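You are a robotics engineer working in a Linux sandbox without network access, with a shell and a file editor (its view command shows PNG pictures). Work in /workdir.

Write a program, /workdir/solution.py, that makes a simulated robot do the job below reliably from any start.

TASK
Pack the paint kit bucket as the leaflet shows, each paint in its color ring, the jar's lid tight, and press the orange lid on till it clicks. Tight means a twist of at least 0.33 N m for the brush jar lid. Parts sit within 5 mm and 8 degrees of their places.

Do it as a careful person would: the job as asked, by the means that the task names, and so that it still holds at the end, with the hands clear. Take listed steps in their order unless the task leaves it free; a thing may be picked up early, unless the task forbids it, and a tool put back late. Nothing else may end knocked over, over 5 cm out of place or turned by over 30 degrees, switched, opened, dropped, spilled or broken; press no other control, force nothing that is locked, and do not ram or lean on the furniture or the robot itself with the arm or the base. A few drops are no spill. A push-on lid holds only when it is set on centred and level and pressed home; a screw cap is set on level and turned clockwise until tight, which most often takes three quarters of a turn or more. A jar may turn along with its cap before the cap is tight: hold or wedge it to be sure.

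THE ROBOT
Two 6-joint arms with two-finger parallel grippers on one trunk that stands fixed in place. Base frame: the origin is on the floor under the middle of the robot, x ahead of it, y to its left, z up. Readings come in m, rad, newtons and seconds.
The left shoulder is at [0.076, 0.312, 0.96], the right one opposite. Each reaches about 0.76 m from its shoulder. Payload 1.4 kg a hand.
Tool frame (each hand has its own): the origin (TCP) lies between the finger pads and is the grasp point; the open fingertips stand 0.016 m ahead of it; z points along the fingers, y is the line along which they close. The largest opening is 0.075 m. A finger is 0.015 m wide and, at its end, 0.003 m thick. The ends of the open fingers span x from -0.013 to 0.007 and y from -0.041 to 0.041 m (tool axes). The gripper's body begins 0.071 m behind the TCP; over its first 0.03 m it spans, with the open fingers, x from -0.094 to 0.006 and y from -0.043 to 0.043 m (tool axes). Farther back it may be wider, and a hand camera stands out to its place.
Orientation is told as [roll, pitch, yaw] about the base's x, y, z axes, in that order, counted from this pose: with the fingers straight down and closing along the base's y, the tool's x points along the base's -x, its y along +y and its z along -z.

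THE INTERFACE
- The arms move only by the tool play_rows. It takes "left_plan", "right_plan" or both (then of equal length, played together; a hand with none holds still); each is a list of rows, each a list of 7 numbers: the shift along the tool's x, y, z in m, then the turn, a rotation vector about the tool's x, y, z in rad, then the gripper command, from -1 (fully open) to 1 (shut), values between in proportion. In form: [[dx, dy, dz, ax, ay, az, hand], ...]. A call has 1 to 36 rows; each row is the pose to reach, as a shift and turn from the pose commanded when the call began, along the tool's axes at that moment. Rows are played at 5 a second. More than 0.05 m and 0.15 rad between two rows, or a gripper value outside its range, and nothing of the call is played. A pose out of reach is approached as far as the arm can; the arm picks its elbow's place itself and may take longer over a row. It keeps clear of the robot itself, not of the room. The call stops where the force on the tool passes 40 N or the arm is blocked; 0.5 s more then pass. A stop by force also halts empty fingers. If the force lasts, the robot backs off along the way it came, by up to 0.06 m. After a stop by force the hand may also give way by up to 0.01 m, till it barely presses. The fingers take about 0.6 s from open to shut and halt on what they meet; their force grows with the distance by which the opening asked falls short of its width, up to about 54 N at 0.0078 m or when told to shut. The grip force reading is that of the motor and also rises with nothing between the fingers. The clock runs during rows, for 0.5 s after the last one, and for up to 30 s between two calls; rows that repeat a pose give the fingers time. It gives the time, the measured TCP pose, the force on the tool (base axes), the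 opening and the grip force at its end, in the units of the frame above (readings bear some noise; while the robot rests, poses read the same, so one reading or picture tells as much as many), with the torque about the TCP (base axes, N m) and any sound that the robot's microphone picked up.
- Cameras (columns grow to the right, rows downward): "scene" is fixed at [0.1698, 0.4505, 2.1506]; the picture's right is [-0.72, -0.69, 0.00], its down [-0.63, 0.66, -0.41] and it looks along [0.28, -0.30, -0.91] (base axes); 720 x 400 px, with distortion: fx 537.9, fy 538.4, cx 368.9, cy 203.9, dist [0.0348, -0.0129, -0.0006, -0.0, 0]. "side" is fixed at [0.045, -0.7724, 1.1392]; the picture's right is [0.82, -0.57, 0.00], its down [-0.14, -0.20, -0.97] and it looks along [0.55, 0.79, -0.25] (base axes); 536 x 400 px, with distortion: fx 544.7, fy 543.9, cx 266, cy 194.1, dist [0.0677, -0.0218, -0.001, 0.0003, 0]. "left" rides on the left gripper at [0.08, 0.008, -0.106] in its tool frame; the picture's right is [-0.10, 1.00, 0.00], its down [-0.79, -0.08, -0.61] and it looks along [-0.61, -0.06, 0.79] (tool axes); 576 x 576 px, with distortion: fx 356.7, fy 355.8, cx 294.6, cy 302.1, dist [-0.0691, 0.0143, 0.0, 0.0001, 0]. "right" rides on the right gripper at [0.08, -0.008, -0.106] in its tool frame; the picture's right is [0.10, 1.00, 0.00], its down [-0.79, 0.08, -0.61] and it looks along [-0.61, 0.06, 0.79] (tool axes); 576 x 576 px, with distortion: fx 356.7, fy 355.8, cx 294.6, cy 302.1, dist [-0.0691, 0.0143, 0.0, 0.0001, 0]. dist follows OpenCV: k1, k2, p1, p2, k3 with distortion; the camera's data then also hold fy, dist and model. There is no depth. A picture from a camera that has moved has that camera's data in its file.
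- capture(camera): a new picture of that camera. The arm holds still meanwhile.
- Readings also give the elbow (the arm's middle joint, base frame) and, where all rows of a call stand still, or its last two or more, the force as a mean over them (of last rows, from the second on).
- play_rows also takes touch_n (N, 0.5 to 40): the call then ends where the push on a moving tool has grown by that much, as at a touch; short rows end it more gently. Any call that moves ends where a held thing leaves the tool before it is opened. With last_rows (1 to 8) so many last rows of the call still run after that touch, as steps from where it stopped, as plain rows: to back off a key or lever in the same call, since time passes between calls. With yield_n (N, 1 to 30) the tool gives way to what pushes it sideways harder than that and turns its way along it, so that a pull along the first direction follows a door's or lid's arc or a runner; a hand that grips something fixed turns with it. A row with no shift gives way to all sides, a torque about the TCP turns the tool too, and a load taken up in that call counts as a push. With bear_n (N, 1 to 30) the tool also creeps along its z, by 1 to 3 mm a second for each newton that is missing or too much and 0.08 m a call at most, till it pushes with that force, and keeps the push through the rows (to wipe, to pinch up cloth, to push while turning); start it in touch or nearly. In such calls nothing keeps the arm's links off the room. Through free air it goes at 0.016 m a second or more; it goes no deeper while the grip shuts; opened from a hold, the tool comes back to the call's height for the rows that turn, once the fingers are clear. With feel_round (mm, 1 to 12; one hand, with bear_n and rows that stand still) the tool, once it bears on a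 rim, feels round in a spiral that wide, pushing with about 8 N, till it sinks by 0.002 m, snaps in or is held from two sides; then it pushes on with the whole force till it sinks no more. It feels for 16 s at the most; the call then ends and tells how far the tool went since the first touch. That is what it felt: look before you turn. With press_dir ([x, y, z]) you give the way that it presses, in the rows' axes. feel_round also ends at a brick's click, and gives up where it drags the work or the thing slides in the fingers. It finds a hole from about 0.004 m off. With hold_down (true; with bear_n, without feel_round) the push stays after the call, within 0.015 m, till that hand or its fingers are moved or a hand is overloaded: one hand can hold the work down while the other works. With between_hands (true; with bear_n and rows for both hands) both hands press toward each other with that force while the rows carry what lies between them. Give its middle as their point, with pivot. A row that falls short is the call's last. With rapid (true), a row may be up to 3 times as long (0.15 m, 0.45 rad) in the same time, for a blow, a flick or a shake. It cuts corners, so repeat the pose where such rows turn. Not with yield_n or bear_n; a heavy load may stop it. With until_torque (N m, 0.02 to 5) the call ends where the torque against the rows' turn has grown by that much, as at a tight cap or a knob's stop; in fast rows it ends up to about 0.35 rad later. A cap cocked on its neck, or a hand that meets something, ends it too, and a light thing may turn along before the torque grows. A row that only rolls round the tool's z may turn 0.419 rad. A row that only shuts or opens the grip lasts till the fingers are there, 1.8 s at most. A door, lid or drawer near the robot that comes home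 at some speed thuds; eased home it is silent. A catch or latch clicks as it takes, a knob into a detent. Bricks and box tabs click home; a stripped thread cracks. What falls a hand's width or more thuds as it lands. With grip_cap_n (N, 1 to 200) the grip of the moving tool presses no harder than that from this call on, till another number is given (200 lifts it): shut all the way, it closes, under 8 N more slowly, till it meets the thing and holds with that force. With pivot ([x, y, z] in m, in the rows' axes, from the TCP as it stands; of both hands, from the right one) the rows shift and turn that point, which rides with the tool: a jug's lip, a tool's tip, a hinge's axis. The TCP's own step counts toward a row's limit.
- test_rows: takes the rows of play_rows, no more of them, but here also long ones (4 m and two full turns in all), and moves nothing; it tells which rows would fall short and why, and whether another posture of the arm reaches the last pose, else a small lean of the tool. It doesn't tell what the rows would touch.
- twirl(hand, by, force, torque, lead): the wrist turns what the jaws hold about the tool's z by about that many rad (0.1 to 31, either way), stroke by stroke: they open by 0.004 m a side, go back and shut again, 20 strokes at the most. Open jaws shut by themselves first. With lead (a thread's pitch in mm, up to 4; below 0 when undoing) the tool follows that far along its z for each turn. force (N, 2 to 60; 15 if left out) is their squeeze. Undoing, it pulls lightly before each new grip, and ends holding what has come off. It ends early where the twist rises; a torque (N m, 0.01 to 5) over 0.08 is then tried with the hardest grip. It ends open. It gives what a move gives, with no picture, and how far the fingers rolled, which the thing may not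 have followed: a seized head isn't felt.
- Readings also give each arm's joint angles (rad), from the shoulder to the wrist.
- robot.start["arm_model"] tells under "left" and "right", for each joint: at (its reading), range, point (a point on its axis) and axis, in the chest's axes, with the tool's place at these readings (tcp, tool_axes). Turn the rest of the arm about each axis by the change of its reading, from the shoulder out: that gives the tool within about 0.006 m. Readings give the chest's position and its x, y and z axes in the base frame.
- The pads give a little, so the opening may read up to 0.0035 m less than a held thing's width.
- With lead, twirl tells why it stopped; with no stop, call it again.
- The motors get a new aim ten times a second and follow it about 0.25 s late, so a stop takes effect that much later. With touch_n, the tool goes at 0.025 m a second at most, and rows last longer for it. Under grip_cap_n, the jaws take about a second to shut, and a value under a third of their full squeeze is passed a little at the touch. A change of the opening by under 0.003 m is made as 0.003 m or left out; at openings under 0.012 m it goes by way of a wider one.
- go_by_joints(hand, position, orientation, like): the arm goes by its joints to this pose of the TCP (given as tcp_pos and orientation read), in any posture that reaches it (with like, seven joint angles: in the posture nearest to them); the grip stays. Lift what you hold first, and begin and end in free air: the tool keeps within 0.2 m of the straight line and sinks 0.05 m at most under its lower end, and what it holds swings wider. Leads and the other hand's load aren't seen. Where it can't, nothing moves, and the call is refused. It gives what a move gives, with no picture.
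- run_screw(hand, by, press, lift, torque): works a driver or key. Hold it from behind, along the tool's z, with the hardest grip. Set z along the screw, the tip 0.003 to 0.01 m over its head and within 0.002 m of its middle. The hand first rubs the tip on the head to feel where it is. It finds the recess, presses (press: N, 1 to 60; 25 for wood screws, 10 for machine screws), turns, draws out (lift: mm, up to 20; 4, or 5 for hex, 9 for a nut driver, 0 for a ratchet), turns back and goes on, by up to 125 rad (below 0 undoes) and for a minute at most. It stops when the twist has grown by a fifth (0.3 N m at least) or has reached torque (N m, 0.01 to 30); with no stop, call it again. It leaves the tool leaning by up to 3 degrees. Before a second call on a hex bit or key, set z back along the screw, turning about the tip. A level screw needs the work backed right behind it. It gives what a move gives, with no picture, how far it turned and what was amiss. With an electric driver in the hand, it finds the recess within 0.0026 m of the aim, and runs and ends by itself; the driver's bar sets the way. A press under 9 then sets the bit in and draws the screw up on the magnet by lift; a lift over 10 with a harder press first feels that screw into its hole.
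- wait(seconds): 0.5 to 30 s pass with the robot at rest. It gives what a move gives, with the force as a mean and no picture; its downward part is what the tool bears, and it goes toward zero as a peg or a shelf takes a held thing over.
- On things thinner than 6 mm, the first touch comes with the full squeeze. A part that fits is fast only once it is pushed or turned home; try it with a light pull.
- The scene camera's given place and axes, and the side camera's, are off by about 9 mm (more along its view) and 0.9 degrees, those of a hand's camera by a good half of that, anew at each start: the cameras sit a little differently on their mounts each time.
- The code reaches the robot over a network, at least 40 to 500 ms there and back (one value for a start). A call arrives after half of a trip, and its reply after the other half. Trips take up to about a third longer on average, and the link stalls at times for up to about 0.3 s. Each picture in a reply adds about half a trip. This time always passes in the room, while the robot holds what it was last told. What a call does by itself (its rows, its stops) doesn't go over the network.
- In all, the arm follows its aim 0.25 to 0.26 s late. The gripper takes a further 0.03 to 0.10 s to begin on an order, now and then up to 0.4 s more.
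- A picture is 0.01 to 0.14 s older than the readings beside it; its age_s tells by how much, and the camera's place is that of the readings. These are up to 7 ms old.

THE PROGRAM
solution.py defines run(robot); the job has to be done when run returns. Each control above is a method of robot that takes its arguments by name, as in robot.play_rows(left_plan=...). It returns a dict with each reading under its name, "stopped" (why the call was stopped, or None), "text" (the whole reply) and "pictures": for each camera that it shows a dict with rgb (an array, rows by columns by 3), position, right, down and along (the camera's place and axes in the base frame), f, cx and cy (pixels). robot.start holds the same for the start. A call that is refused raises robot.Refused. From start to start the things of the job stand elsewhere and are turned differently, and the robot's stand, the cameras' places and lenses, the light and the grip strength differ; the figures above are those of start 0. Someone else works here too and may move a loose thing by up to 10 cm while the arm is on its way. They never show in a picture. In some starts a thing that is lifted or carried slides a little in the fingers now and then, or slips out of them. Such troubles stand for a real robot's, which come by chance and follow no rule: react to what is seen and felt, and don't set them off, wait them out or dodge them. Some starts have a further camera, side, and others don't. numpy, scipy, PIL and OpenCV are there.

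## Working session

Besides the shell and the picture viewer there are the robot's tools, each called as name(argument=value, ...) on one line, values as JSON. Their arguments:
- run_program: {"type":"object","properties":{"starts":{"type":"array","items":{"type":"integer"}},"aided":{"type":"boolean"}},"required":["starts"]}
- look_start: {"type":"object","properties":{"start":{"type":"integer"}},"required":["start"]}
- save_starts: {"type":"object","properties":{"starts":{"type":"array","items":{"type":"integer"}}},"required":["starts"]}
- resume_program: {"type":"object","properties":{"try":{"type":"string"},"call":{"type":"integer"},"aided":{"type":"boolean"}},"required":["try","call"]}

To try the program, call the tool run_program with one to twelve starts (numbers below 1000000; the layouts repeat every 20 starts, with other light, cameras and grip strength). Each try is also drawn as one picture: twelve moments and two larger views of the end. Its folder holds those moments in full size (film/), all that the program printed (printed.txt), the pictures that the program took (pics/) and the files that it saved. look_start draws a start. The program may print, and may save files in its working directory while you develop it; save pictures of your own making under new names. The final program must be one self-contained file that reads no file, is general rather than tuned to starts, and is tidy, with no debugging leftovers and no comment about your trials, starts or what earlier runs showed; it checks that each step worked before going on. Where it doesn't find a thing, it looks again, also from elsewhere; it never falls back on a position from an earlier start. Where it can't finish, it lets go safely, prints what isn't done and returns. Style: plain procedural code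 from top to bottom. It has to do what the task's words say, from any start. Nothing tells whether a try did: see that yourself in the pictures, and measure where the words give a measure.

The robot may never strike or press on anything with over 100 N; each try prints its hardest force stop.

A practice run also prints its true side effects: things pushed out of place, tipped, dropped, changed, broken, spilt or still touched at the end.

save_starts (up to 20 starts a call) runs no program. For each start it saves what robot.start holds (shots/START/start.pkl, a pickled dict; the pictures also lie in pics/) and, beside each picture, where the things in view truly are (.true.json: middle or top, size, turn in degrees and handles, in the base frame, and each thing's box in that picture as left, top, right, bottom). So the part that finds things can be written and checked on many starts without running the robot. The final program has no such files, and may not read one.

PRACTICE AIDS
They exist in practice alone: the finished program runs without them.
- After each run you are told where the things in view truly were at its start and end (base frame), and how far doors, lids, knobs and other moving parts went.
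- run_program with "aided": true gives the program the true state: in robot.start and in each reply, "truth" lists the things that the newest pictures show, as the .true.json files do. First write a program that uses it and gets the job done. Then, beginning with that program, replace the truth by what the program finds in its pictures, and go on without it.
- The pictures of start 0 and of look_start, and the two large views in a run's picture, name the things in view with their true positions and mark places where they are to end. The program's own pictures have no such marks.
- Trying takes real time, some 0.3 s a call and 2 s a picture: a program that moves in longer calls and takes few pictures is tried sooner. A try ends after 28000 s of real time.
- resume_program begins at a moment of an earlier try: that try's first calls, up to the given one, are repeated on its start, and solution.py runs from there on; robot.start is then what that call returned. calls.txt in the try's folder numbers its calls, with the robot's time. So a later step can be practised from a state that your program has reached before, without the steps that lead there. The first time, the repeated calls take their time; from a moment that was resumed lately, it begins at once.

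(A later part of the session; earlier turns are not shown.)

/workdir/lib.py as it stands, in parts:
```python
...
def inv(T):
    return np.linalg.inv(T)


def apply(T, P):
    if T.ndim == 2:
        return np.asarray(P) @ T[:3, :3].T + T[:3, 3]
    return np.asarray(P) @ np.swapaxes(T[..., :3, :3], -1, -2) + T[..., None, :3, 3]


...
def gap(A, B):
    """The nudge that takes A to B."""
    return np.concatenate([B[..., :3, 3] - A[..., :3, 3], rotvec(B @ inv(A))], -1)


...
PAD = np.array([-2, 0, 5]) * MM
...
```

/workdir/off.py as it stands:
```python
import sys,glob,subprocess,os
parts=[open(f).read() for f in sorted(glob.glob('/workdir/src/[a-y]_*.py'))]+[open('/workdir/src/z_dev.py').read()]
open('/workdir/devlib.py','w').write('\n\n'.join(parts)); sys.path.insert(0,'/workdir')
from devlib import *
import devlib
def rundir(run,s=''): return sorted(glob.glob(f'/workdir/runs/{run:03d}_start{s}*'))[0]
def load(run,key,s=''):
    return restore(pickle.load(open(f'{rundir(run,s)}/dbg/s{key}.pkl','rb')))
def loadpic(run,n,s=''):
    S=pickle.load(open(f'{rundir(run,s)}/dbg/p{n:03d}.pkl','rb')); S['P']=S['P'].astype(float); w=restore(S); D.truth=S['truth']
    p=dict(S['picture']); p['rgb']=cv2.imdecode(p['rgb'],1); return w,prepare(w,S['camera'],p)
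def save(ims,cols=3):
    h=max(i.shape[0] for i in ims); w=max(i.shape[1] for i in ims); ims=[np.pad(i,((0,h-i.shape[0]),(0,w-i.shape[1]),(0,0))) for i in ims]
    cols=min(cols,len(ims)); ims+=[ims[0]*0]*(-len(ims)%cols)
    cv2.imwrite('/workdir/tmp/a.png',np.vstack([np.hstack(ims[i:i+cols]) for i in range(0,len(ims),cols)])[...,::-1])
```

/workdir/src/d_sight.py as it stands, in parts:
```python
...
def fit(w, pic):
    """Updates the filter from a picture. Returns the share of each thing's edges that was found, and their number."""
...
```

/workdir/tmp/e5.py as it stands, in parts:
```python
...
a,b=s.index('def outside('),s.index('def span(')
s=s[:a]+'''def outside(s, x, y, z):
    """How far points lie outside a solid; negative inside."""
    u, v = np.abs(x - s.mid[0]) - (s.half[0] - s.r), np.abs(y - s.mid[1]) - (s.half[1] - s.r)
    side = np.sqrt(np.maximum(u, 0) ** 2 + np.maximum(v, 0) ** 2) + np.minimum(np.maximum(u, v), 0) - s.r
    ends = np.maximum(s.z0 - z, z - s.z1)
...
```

View /workdir/tmp/a.png

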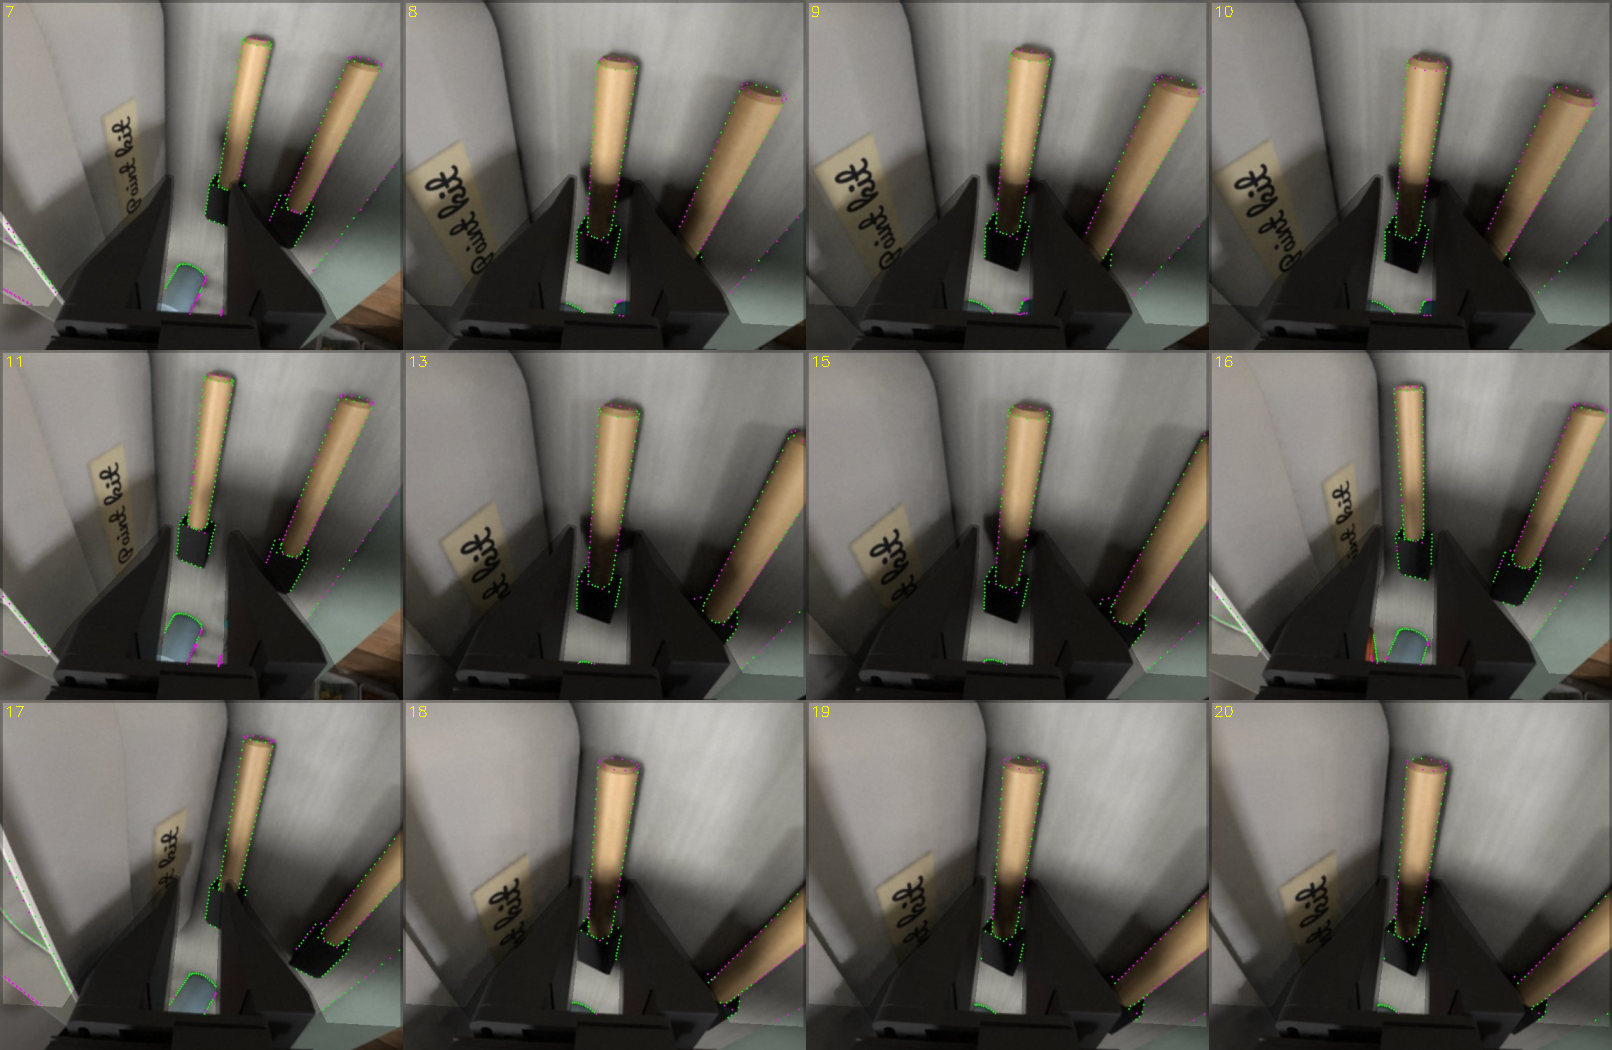

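```bash
cd /workdir; cat src/c_state.py | sed -n 1,200p
```

```text
# ---------------------------------------------------------------- the arms' model

JOINTS = [0, 1, 3, 4, 5, 6]
DOWN = frame(R=np.diag([-1.0, 1.0, -1.0]))
PLAY = np.array([7, 23, 15, 13, 12, 11]) * 1e-3
STIFFNESS = np.array([80, 80, 80, 10, 10, 10])
LEAST_BEND = 0.6


def new_arm(start, hand):
    model, chest = start["arm_model"][hand], np.array(start["chest position"])
    arm = Record(name=hand, zero=np.array(model["at"])[JOINTS], limits=np.array(model["range"])[JOINTS],
                 points=np.array(model["point"])[JOINTS] + chest, axes=unit(np.array(model["axis"])[JOINTS]),
                 tool=frame(model["tcp"] + chest, turn(rotvec(np.transpose(model["tool_axes"])))))
    arm.limits[2, 0] = LEAST_BEND
    arm.skews = np.cross(np.eye(3), arm.axes[:, None])
    arm.q, arm.aim = arm.zero.copy(), arm.zero.copy()
    arm.way, arm.side, arm.strain = np.zeros((3, 6))
    arm.opening, arm.grip, arm.holds, arm.mount_support = start[hand + "_opening"], -1.0, None, 0.0
    arm.watches = False
    picture = start["pictures"][hand]
    arm.given_mount = arm.mount = inv(tool_reading(start, hand)) @ camera_frame(picture)
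    return arm


def tool_reading(reply, hand):
    return frame(reply[hand + "_tcp_pos"], Rotation.from_euler("xyz", reply[hand + "_orientation"]).as_matrix()) @ DOWN


def chain(arm, q):
    """The tool's pose, and each joint's point and axis, for joint angles q (..., 6)."""
    R, t = np.tile(np.eye(3), q.shape[:-1] + (1, 1)), np.zeros(q.shape[:-1] + (3,))
    points, axes = [], []
    for j, K in enumerate(arm.skews):
        points.append(R @ arm.points[j] + t)
        axes.append(R @ arm.axes[j])
        a = (q[..., j] - arm.zero[j])[..., None, None]
        R = R @ (np.eye(3) + np.sin(a) * K + (1 - np.cos(a)) * K @ K)
        t = points[-1] - R @ arm.points[j]
    return frame(t, R) @ arm.tool, np.stack(points, -2), np.stack(axes, -2)


def solve(arm, goal, near=None):
    """Joint angles for tool poses as the motors read them, and their least distance from a joint's limit."""
    goal = goal.reshape(-1, 4, 4)
    if near is None:
        bearing = np.arctan2(*(goal[:, :2, 3] - arm.points[0, :2]).T[::-1])
        q = np.tile([0, 0.7, 1.0, 1.0, np.pi / 2, 0], (len(goal), 1))
        q[:, [0, 5]] = np.c_[bearing, wrap(bearing - np.arctan2(-goal[:, 0, 1], goal[:, 1, 1]))] * arm.axes[0, 2]
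    else:
        q = near + np.zeros((len(goal), 6))
    for _ in range(16):
        T, points, axes = chain(arm, q)
        miss = gap(T, goal) * [1, 1, 1, 0.2, 0.2, 0.2]
        if np.abs(miss).max() < 1e-6:
            break
        J = np.concatenate([np.cross(axes, T[:, None, :3, 3] - points), 0.2 * axes], -1)
        step = (J @ np.linalg.solve(np.swapaxes(J, 1, 2) @ J + 2e-5 * np.eye(6), miss[..., None]))[..., 0]
        q = q + step / np.maximum(1, np.abs(step).max(1) / 0.4)[:, None]
        q[:, 2] = np.maximum(q[:, 2], 0.2)
    margin = np.minimum(q - arm.limits[:, 0], arm.limits[:, 1] - q).min(1)
    return q, np.where(norm(miss) < MM, margin, -1)


def bends(arm, q, way):
    """What each joint's true angle depends on: a constant, the weight that it bears and the way it last turned."""
    T, points, axes = chain(arm, q)
    masses = [(points[..., 1, :] + points[..., 2, :]) / 2, (points[..., 2, :] + points[..., 3, :]) / 2,
              points[..., 4, :], points[..., 5, :], T[..., :3, :] @ [-0.04, 0, -0.09, 1]]
    torque = 0
    for k, (p, weight) in enumerate(zip(masses, (14, 10, 4.5, 3.5, 6.5))):
        torque = torque + (np.cross(p[..., None, :] - points, -weight * Z) * axes).sum(-1) * (np.arange(6) <= k + 1)
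    return np.stack([np.ones_like(q), torque, way + 0 * q], -2)


# ---------------------------------------------------------------- what is known, and how well

ON_MAT = np.array([1, 1, 0.04, 0.15, 0.15, 12])
IN_HAND = np.array([1.5, 0.3, 1.5, 8, 25, 8])
IN_SEAT = np.array([1.2, 1.2, 0.4, 12, 12, 24])
ASKEW = np.array([4, 4, 2, 80, 80, 60])
SHAKE = np.array([1, 1, 1, 4, 4, 4]) * 1e-3


def add_slot(w, spread, mean=0.0):
    """Appends unknowns to the filter and returns their indices."""
    slot = len(w.x) + np.arange(len(spread))
    w.x = np.r_[w.x, mean + np.zeros(len(spread))]
    w.P = np.pad(w.P, (0, len(spread)))
    w.P[slot, slot] = np.square(spread)
    return slot


def new_world(robot):
    start = robot.start
    w = Record(robot=robot, x=np.zeros(0), P=np.zeros((0, 0)), level=0.75, arms={}, cameras={}, things={},
               random=np.random.default_rng(0), reply=start, clicks=0, tight=False)
    w.base = add_slot(w, [0, 0, 0.04, 0.002, 0.002, 0])
    for hand in HANDS:
        arm = w.arms[hand] = new_arm(start, hand)
        arm.joint_slot = add_slot(w, np.array([[10, 15, 15, 35, 35, 35], [0, 2, 3, 10, 8, 8], [1.5, 1, 1, 2, 2, 2]]).ravel() * 1e-3,
                                  np.r_[np.zeros(12), -3, -0.7, -0.7, -2, -2.5, -2.5] * 1e-3)
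        arm.slots = [add_slot(w, [0.003] * 3 + [0.006] * 3) for _ in range(2)] + [add_slot(w, SHAKE)]
    for name, picture in start["pictures"].items():
        if name not in HANDS:
            w.cameras[name] = Record(local=camera_frame(picture), slot=add_slot(w, [0.012] * 3 + [0.016] * 3))
    for name, shape in kit_shapes().items():
        skin = skin_of(shape)
        w.things[name] = Record(name=name, shape=shape, skin=skin, low=skin.min(0), high=skin.max(0), parent=None,
                                local=np.eye(4), T=np.eye(4), slot=add_slot(w, np.zeros(6)), known=False, doubted=False)
    refresh(w, w.x)
    return w


def follow(node, local, slot, x):
    """A frame that rides on another: its pose, and how its twist depends on the unknowns."""
    T, G = node[0] @ nudged(local, x[slot]), node[1].copy()
    R = node[0][:3, :3]
    G[:3, slot[:3]] += R
    G[3:, slot[3:]] += R
    G[:3, slot[3:]] += np.cross(T[:3, 3], R.T).T
    return T, G


def node_of(w, name, x):
    """Pose and twist dependence of the world (None), the base, a hand, a fixed camera or a thing."""
    if name is None:
        return np.eye(4), np.zeros((6, len(x)))
    if name == "base":
        return follow(node_of(w, None, x), frame(-w.level * Z), w.base, x)
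    if name in w.cameras:
        return follow(node_of(w, "base", x), w.cameras[name].local, w.cameras[name].slot, x)
    if name in w.things:
        thing = w.things[name]
        return follow(node_of(w, thing.parent, x), thing.local, thing.slot, x)
    arm, base = w.arms[name], node_of(w, "base", x)
    factors = bends(arm, arm.q, arm.way)
    T, points, axes = chain(arm, arm.q + (factors * x[arm.joint_slot].reshape(3, 6)).sum(0))
    node = follow(base, T, arm.slots[0], x)
    node[1][:, arm.joint_slot] += np.tile(np.c_[np.cross(apply(base[0], points), axes), axes].T, 3) * factors.ravel()
    for slot in arm.slots[1:]:
        node = follow(node, np.eye(4), slot, x)
    return node


def refresh(w, x):
    """Brings the poses of the hands and things in line with the unknowns x."""
    for name, item in (*w.arms.items(), *w.things.items()):
        item.T, item.G = node_of(w, name, x)


def true_tool(w, arm, q):
    """Where the tool truly is at the readings q (..., 6)."""
    q = q + (bends(arm, q, arm.way) * w.x[arm.joint_slot].reshape(3, 6)).sum(-2)
    inner = nudged(np.eye(4), w.x[arm.slots[1]]) @ nudged(np.eye(4), w.x[arm.slots[2]])
    return node_of(w, "base", w.x)[0] @ nudged(chain(arm, q)[0], w.x[arm.slots[0]]) @ inner


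def reach(w, arm, T, near=None):
    """The readings at which the tool truly is at the poses T, and their margin to the joints' limits."""
    inner = nudged(np.eye(4), w.x[arm.slots[1]]) @ nudged(np.eye(4), w.x[arm.slots[2]])
    q, margin = solve(arm, nudged(inv(node_of(w, "base", w.x)[0]) @ T @ inv(inner), -w.x[arm.slots[0]]), near)
    error, reading = w.x[arm.joint_slot].reshape(3, 6), q
    for _ in range(2):
        reading = q - (bends(arm, reading, arm.way) * error).sum(-2)
    return reading, np.minimum(margin, np.minimum(reading - arm.limits[:, 0], arm.limits[:, 1] - reading).min(1))


def loosen(w, slot, spread):
    w.P[slot, slot] += np.square(spread)


def put(w, name, parent, T, spread):
    """Takes a thing to be at T, give or take spread (mm, mrad; in the parent's axes), riding on the parent."""
    thing = w.things[name]
    thing.parent, thing.local = parent, inv(node_of(w, parent, w.x)[0]) @ T
    thing.known, thing.doubted = True, False
    w.x[thing.slot], w.P[thing.slot, :], w.P[:, thing.slot] = 0, 0, 0
    loosen(w, thing.slot, np.multiply(spread, 1e-3))
    refresh(w, w.x)
    if name in SOFT:
        squash(thing)


def squash(thing):
    """Makes a soft thing's shape narrower between the pads if it is held, and round again if not."""
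    across = thing.local[1, :3] * (thing.parent in HANDS)
    for s in thing.shape:
        s.T = frame(R=np.eye(3) - SQUASH * np.outer(across, across))


def touches(w, name, parent, height):
    """Takes in that a thing's foot is at this height in the frame of the parent, as felt."""
    T, G = node_of(w, parent, w.x)
    foot, twist = w.things[name].T[:3, 3], w.things[name].G - G
    J = np.r_[Z, np.cross(foot, Z)] @ twist
    gain = w.P @ J / (J @ w.P @ J + MM ** 2)
    w.x, w.P = w.x + gain * (height - apply(inv(T), foot)[2]), w.P - np.outer(gain, J @ w.P)
    refresh(w, w.x)
```

```bash
cd /workdir; cat > tmp/x.py <<'E'
from off import *
np.set_printoptions(precision=1)
for n in (7,8,9,10,11,12,13,14,15,16,17,18,19,20,21):
    w,pic=loadpic(58,n,'79'); arm=w.arms['right']; b=w.things['brush 1']
    pre=apply(inv(b.T)@arm.T,PAD)*1e3
    fit(w,pic); 
    print(n,'pad in brush pre',pre,'post',apply(inv(b.T)@arm.T,PAD)*1e3,'tip z',apply(arm.T,[0,0,.014])[2]*1e3,'b',b.T[:3,3]*1e3,'mount',gap(arm.given_mount,arm.mount)*1e3)
for st in (79,75,66,69,70,71):
  for k in (1,5,14,24,29):
    w=load(58,k,str(st)); print(st,k,{h:gap(a.given_mount,a.mount)*1e3 for h,a in w.arms.items()})
E
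./r tmp/x.py
```

```text
7 pad in brush pre [ 1.4 -7.4 69.5] post [-0.7 -9.3 71.4] tip z 62.30367536052619 b [500.6  -6.2  -0.6] mount [-2.7  2.3  1.1  1.5 -0.8 -1.2]
8 pad in brush pre [-3.7 -9.2 18.4] post [-3.9 -9.6 17.6] tip z 8.70022112039557 b [500.6  -6.7  -0.3] mount [-2.7  2.3  1.1  1.5 -0.8 -1.2]
9 pad in brush pre [-1.5 -5.7 19.6] post [-0.8 -6.3 19.4] tip z 10.532434014710175 b [500.5  -6.9  -0.3] mount [-2.7  2.3  1.1  1.5 -0.8 -1.2]
10 pad in brush pre [-2.5 -8.8 17.3] post [-2.5 -9.2 17.5] tip z 8.631916626305523 b [500.4  -7.1  -0.3] mount [-2.7  2.3  1.1  1.5 -0.8 -1.2]
11 pad in brush pre [-3.3 -4.9 68.1] post [-23.5  -7.   68.1] tip z 59.407497014581935 b [519.3  -5.3  -0.8] mount [-2.7  2.3  1.1  1.5 -0.8 -1.2]
12 pad in brush pre [-8.6 -8.1 60.5] post [-8.4 -7.8 60.2] tip z 50.322228966169995 b [519.6  -5.4  -1.4] mount [-2.7  2.3  1.1  1.5 -0.8 -1.2]
13 pad in brush pre [-3.2 -8.3 17.8] post [-3.3 -8.2 17.3] tip z 7.823333507171945 b [519.4  -5.5  -1. ] mount [-2.7  2.3  1.1  1.5 -0.8 -1.2]
14 pad in brush pre [ 0.6 -7.1 18.2] post [ 0.8 -7.2 17.6] tip z 8.121456381639314 b [519.4  -5.6  -0.8] mount [-2.7  2.3  1.1  1.5 -0.8 -1.2]
15 pad in brush pre [-0.7 -8.  17.2] post [-0.4 -8.  17.4] tip z 7.989420744198309 b [519.3  -5.6  -0.8] mount [-2.7  2.3  1.1  1.5 -0.8 -1.2]
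16 pad in brush pre [-5.7 -9.3 64.9] post [-19.8  -7.5  64.4] tip z 54.94731199182589 b [532.6  -5.2  -1.5] mount [-2.7  2.3  1.1  1.5 -0.8 -1.2]
17 pad in brush pre [-5.4 -8.6 67. ] post [-5.5 -5.2 65.9] tip z 58.06815075852466 b [532.1  -7.2   0.2] mount [-2.7  2.3  1.1  1.5 -0.8 -1.2]
18 pad in brush pre [-4.  -9.  16.6] post [-4.2 -9.1 16.5] tip z 8.561793946381474 b [532.3  -7.3   0.2] mount [-2.7  2.3  1.1  1.5 -0.8 -1.2]
19 pad in brush pre [-3.6 -8.3 16.7] post [-3.6 -8.9 16.4] tip z 8.687539315996041 b [532.2  -7.3   0.3] mount [-2.7  2.3  1.1  1.5 -0.8 -1.2]
20 pad in brush pre [-3.5 -8.9 16.4] post [-3.5 -9.1 16.4] tip z 8.756708951413078 b [532.2  -7.4   0.4] mount [-2.7  2.3  1.1  1.5 -0.8 -1.2]
21 pad in brush pre [ -4.  -10.1  15.4] post [ -4.3 -11.5  16.1] tip z 136.00345377858127 b [ 418.1 -247.2  127.7] mount [-2.7  2.3  1.1  1.5 -0.8 -1.2]
79 1 {'left': array([ 2.8, -0.7, -7.7, -0.2,  1.2, -1.6]), 'right': array([-2.7,  2.3,  1.1,  1.5, -0.8, -1.2])}
79 5 {'left': array([ 2.8, -0.7, -7.7, -0.2,  1.2, -1.6]), 'right': array([-2.7,  2.3,  1.1,  1.5, -0.8, -1.2])}
79 14 {'left': array([ 2.8, -0.7, -7.7, -0.2,  1.2, -1.6]), 'right': array([-2.7,  2.3,  1.1,  1.5, -0.8, -1.2])}
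79 24 {'left': array([ 2.8, -0.7, -7.7, -0.2,  1.2, -1.6]), 'right': array([-2.7,  2.3,  1.1,  1.5, -0.8, -1.2])}
79 29 {'left': array([ 2.8, -0.7, -7.7, -0.2,  1.2, -1.6]), 'right': array([-2.7,  2.3,  1.1,  1.5, -0.8, -1.2])}
75 1 {'left': array([-5.4, -2.3,  2.3, -7.2,  0.7,  5.5]), 'right': array([-2.8, -3.4,  4.6,  2.4, -1.4, -0.1])}
75 5 {'left': array([-5.4, -2.3,  2.3, -7.2,  0.7,  5.5]), 'right': array([-2.8, -3.4,  4.6,  2.4, -1.4, -0.1])}
75 14 {'left': array([-5.4, -2.3,  2.3, -7.2,  0.7,  5.5]), 'right': array([-2.8, -3.4,  4.6,  2.4, -1.4, -0.1])}
75 24 {'left': array([-5.4, -2.3,  2.3, -7.2,  0.7,  5.5]), 'right': array([-2.8, -3.4,  4.6,  2.4, -1.4, -0.1])}
75 29 {'left': array([-5.4, -2.3,  2.3, -7.2,  0.7,  5.5]), 'right': array([-2.8, -3.4,  4.6,  2.4, -1.4, -0.1])}
66 1 {'left': array([-0.4, -0.6, -0.6,  1.6,  0.7, -2.9]), 'right': array([-1.3, -0.1, -4.5, -4.7, -2.4,  1.3])}
66 5 {'left': array([-0.4, -0.6, -0.6,  1.6,  0.7, -2.9]), 'right': array([-1.3, -0.1, -4.5, -4.7, -2.4,  1.3])}
66 14 {'left': array([-0.4, -0.6, -0.6,  1.6,  0.7, -2.9]), 'right': array([-1.3, -0.1, -4.5, -4.7, -2.4,  1.3])}
66 24 {'left': array([-0.4, -0.6, -0.6,  1.6,  0.7, -2.9]), 'right': array([-1.3, -0.1, -4.5, -4.7, -2.4,  1.3])}
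66 29 {'left': array([-0.4, -0.6, -0.6,  1.6,  0.7, -2.9]), 'right': array([-1.3, -0.1, -4.5, -4.7, -2.4,  1.3])}
69 1 {'left': array([-2.1, -0.5,  9.2, -0.8, -6.8,  1.5]), 'right': array([  7.7,  -2.1, -10.4,   0.6,   3.5,  -0.2])}
69 5 {'left': array([-2.1, -0.5,  9.2, -0.8, -6.8,  1.5]), 'right': array([  7.7,  -2.1, -10.4,   0.6,   3.5,  -0.2])}
69 14 {'left': array([-2.1, -0.5,  9.2, -0.8, -6.8,  1.5]), 'right': array([  7.7,  -2.1, -10.4,   0.6,   3.5,  -0.2])}
69 24 {'left': array([-2.1, -0.5,  9.2, -0.8, -6.8,  1.5]), 'right': array([  7.7,  -2.1, -10.4,   0.6,   3.5,  -0.2])}
69 29 {'left': array([-2.1, -0.5,  9.2, -0.8, -6.8,  1.5]), 'right': array([  7.7,  -2.1, -10.4,   0.6,   3.5,  -0.2])}
70 1 {'left': array([ 2. ,  4.2, -2.8, -7.6, -2. ,  3.4]), 'right': array([-5.2,  1.9,  2. ,  1. , -1.2, -0. ])}
70 5 {'left': array([ 2. ,  4.2, -2.8, -7.6, -2. ,  3.4]), 'right': array([-5.2,  1.9,  2. ,  1. , -1.2, -0. ])}
70 14 {'left': array([ 2. ,  4.2, -2.8, -7.6, -2. ,  3.4]), 'right': array([-5.2,  1.9,  2. ,  1. , -1.2, -0. ])}
70 24 {'left': array([ 2. ,  4.2, -2.8, -7.6, -2. ,  3.4]), 'right': array([-5.2,  1.9,  2. ,  1. , -1.2, -0. ])}
70 29 {'left': array([ 2. ,  4.2, -2.8, -7.6, -2. ,  3.4]), 'right': array([-5.2,  1.9,  2. ,  1. , -1.2, -0. ])}
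71 1 {'left': array([  1.2,  -0.7,   0. , -10.8,  -1.8,   3.8]), 'right': array([-1.5, -1.1, -1.3, -2.7,  0.6,  4.3])}
71 5 {'left': array([  1.2,  -0.7,   0. , -10.8,  -1.8,   3.8]), 'right': array([-1.5, -1.1, -1.3, -2.7,  0.6,  4.3])}
71 14 {'left': array([  1.2,  -0.7,   0. , -10.8,  -1.8,   3.8]), 'right': array([-1.5, -1.1, -1.3, -2.7,  0.6,  4.3])}
71 24 {'left': array([  1.2,  -0.7,   0. , -10.8,  -1.8,   3.8]), 'right': array([-1.5, -1.1, -1.3, -2.7,  0.6,  4.3])}
71 29 {'left': array([  1.2,  -0.7,   0. , -10.8,  -1.8,   3.8]), 'right': array([-1.5, -1.1, -1.3, -2.7,  0.6,  4.3])}
```

```bash
cd /workdir; for r in 50 52 58; do ./sm $r | grep "^24 tray\|^29 lid" | cut -c1-90 | awk '{printf "%s | ", $0} NR%2==0{print ""}' | sed 's/{play_rows {} heard: snap}.*//; s/24 tray//; s/29 lid//'; done; grep -c "shut 0\.[0-9]" runs/05[0-8]_*/dbg/log.txt | grep -v ":0"
```

```text
 [588] R37/-0 xxxxxxxxxxSET-FAIL[752] v  |  [892] draw_near L30/-90 v 
 [559] R37/1 xxxxxxxxxxSET-FAIL[705] xxv  |  [862] draw_near L30/-90 v 
 [615] R37/0 v  |  [789] draw_near L30/-89 v 
 [632] R37/-1 xv  |  [829] draw_near L37/-90 v 
 [577] R37/-1 v  |  [731] draw_near L37/-90 v 
 [599] R37/-0 v  |  [752] draw_near L37/-90 v 
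 [595] R45/1 xxxxxxxxxxSET-FAIL[766] v  | 24 tray [572] R37/-1 v  | 
 [717] draw_near L30/-90 v 
 [730] draw_near L37/-89 v 
 [734] draw_near L37/-89 v 
 [792] draw_near L30/-90 xv 
 [730] draw_near L30/-90 xxxv  [632] R37/-0 NOTE INJECT slide tray 12 v  |  [770] draw_near L37/-90 v 
 [703] R45/1 NOTE INJECT slide tray 10 v  |  [959] draw_near L30/-90 v 
 [646] R37/-1 NOTE INJECT slide tray 11 v  |  [805] draw_near L37/-90 NOTE INJECT slide lid 10 v 
 [578] R37/-1 NOTE INJECT drop tray NOTE LOST tray at [ 680.8 -291.9  105.6] hunt t |  [760] draw_near L30/-90 xv 
 [636] R37/-0 NOTE INJECT slide tray 10 NOTE slid tray by [ 0.   0.  -3.8] v  |  [795] draw_near L37/-90 v 
 [623] R45/0 NOTE INJECT drop tray NOTE LOST tray at [ 687.9 -289.   114.8] hunt tr |  [924] draw_near L37/-89 v 
 [582] R37/0 NOTE INJECT slide tray 11 v  |  [742] draw_near L30/-89 NOTE INJECT drop lid {play_rows {} heard: thud} NOTE LOST l | 
 [695] R37/0 xv  |  [900] draw_near L37/-89 v {play_rows {} stopped in row 4 (left hand): the arm was b | 
 [667] R37/0 v  |  [825] draw_near L30/-89 NOTE INJECT drop lid {play_rows {} heard: thud} NOTE LOST l | 
 [602] R37/-1 NOTE INJECT slide tray 11 xv  |  [774] draw_near L37/-90 v 
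 [663] R45/0 v  |  [840] draw_near L30/-89 v 
 [659] R37/1 v  |  [823] draw_near L30/-90 v 
 [594] R37/-0 xxv  |  [833] draw_near L37/-90 xxv 
 [578] R37/-0 v  |  [724] draw_near L37/-91 v 
 [578] R45/-0 v  |  [763] draw_near L37/-89 NOTE slid lid by [-0.2  3.9 -0.6] v {play_rows {} heard: sn | 
 [597] R37/1 v  |  [752] draw_near L30/-89 v 
 [595] R37/0 NOTE found_anew tray by [21.4 75.9  0. ] TAKE-FAIL[601] R45/-0 xxxNOTE |  [796] draw_near L30/-90 v 
 [779] R45/-1 xxxxxxxxxxSET-FAIL[951] xxv  |  [1117] draw_near L37/-89 v 
 [703] R37/-1 xv  |  [932] draw_near L30/-90 v 
 [595] R37/-0 v  |  [751] draw_near L37/-90 v 
 [682] R45/1 xxxxxxxxxSET-FAIL[899] xv  |  [1109] draw_near L37/-90 v 
runs/050_start35/dbg/log.txt:1
runs/052_start45/dbg/log.txt:2
runs/052_start46/dbg/log.txt:4
runs/052_start47/dbg/log.txt:1
runs/052_start48/dbg/log.txt:2
runs/052_start49/dbg/log.txt:1
runs/052_start50/dbg/log.txt:2
runs/052_start51/dbg/log.txt:2
runs/052_start52/dbg/log.txt:2
runs/052_start53/dbg/log.txt:2
runs/052_start54/dbg/log.txt:2
runs/052_start55/dbg/log.txt:2
runs/052_start56/dbg/log.txt:2
runs/053_start45/dbg/log.txt:2
runs/053_start46/dbg/log.txt:1
runs/053_start48/dbg/log.txt:2
runs/054_start45/dbg/log.txt:2
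runs/054_start48/dbg/log.txt:2
runs/058_start79/dbg/log.txt:2
```

```bash
cd /workdir; for s in 75 79; do sed -n '/STEP 24/,/STEP 25/p' runs/058_start$s/dbg/log.txt | grep "look" | cut -c1-100 | head -24; done; grep -n "tray\|bucket" src/b_shapes.py
```

```text
[783]   look 185 r all 0.93 low: | tray 0.94/274
[787]   look 186 r all 0.90 low: | tray 0.91/245
[794]   look 187 r all 0.62 low:caddy0.3/43,green0.3/44 | tray 0.72/257
[795]   look 188 l all 0.62 low:caddy0.2/64,cap0.0/18,yellow0.3/44 | tray 0.79/315
[799]   look 189 r all 0.64 low:bucket0.3/42 | tray 0.76/253
[800]   look 190 l all 0.70 low: | tray 0.71/325
[802]   look 191 r all 0.57 low:bucket0.2/21,caddy0.1/33,varnish0.2/23 | tray 0.76/256
[803]   look 192 l all 0.69 low: | tray 0.77/327
[808]   look 193 r all 0.53 low:bucket0.0/38 | tray 0.74/253
[809]   look 194 l all 0.74 low: | tray 0.71/329
[813]   look 195 r all 0.56 low:bucket0.0/22,caddy0.1/28,varnish0.3/26 | tray 0.74/255
[814]   look 196 l all 0.70 low:caddy0.1/19 | tray 0.78/314
[816]   look 197 r all 0.58 low:bucket0.0/22,caddy0.2/33,varnish0.3/25 | tray 0.76/253
[817]   look 198 l all 0.73 low:caddy0.2/16 | tray 0.80/319
[822]   look 199 r all 0.54 low:bucket0.1/44,caddy0.2/18,varnish0.1/18 | tray 0.77/258
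[823]   look 200 l all 0.75 low: | tray 0.77/331
[827]   look 201 r all 0.64 low:bucket0.3/24 | tray 0.77/256
[828]   look 202 l all 0.73 low:caddy0.1/19 | tray 0.80/314
[833]   look 203 r all 0.68 low: | tray 0.76/256
[834]   look 204 l all 0.78 low: | tray 0.74/312
[838]   look 205 r all 0.62 low:varnish0.3/31 | tray 0.76/255
[839]   look 206 l all 0.70 low: | tray 0.77/316
[843]   look 207 r all 0.67 low:green0.1/18 | tray 0.78/255
[844]   look 208 l all 0.75 low: | tray 0.83/311
[686]   look 160 r all 0.86 low: | tray 0.85/266
[691]   look 161 r all 0.88 low: | tray 0.88/268
[698]   look 162 r all 0.75 low: | tray 0.75/260
[699]   look 163 l all 0.67 low:caddy0.2/90,yellow0.4/45 | tray 0.90/300
[703]   look 164 r all 0.70 low: | tray 0.76/260
[704]   look 165 l all 0.86 low: | tray 0.91/300
[707]   look 166 r all 0.57 low:bucket0.4/47,caddy0.2/33,green0.3/19,varnish0.1/16 | tray 0.72/261
[708]   look 167 l all 0.82 low: | tray 0.91/300
[713]   look 168 r all 0.68 low: | tray 0.72/246
[714]   look 169 l all 0.89 low: | tray 0.91/296
[718]   look 170 r all 0.66 low: | tray 0.75/259
[719]   look 171 l all 0.86 low: | tray 0.92/314
[723]   look 172 r all 0.49 low:bucket0.0/21,caddy0.1/66,green0.1/20,varnish0.0/25 | tray 0.73/262
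[724]   look 173 l all 0.81 low: | tray 0.91/306
[728]   look 174 r all 0.51 low:bucket0.2/29,caddy0.0/41,green0.0/18,varnish0.0/24 | tray 0.72/262
[729]   look 175 l all 0.82 low: | tray 0.90/306
[737]   look 176 r all 0.53 low:bucket0.2/37,caddy0.0/24,green0.0/18,varnish0.0/21 | tray 0.72/259
[738]   look 177 l all 0.94 low: | tray 0.94/304
[742]   look 178 r all 0.58 low:caddy0.0/28,green0.0/18,varnish0.0/24 | tray 0.74/263
[743]   look 179 l all 0.82 low: | tray 0.90/304
[747]   look 180 r all 0.58 low:caddy0.1/23,green0.0/16,varnish0.0/24 | tray 0.74/263
[748]   look 181 l all 0.82 low: | tray 0.90/304
[753]   look 182 r all 0.61 low:bucket0.2/48 | tray 0.72/260
[754]   look 183 l all 0.86 low: | tray 0.91/303
48:        tray=[solid(SLATE, 74.5, 104.5, 27, 0, 12,
52:        bucket=[solid(WHITE, 79.2, 109.7, 31, 92, 135.5, edges="ts",
```

```bash
cd /workdir; sed -n 44,60p src/b_shapes.py
```

```text
        lid=[solid(ORANGE, 84, 114, 35.5, 0, 14.6), solid(ORANGE, 7, 44.7, 3, 14.6, 39)],
        caddy=[solid(WOOD, 66, 96, 20.5, 0, 28.5, holes=[bore(n, "" if n in PAINTS else "t") for n in HOLES]),
               solid(WOOD, 5.1, 40, 3.2, 28.5, 84),
               *[disc(c, 21.5, 28.5, 28.9, *HOLES[n][:2], holes=[bore(n, "t")], edges="t") for n, c in PAINTS.items()]],
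        tray=[solid(SLATE, 74.5, 104.5, 27, 0, 12,
                    holes=[*[solid(shade, 15.6, 77.6, 0, 3, 200, x, edges="t") for x in (-46, 46)],
                           *[disc(shade, 17.7, 3, 200, 0, y, edges="t") for y in (-66, 66)]]),
              solid(SLATE, 4.4, 27.8, 1, 12, 34)],
        bucket=[solid(WHITE, 79.2, 109.7, 31, 92, 135.5, edges="ts",
                      holes=[solid(WHITE, 76.6, 107.1, 28.5, 98.5, 200, edges="t"), well("")]),
                solid(WHITE, 72, 102.5, 24, 0, 98.5, holes=[well("tb")], edges="bs")],
        cap=[disc(TEAL, 22.5, 0, 15, edges="bs"), disc(TEAL, 22, 15, 16, edges="t")])
    for name in BRUSHES:
        shapes[name] = [disc(WOOD, 7.9, -75.3, 25.5, T=LYING), solid(BLACK, 13, 8, 1, 25.5, 63, T=LYING, edges="bs"),
                        solid(BLACK, 13, 1.2, 1, 63, 75, T=LYING, edges="t")]
    for name in SOFT:
        shapes[name] = [disc((180, 164, 85), 16, 0, 12), disc(WOOD, 7, 12, 30)]
```

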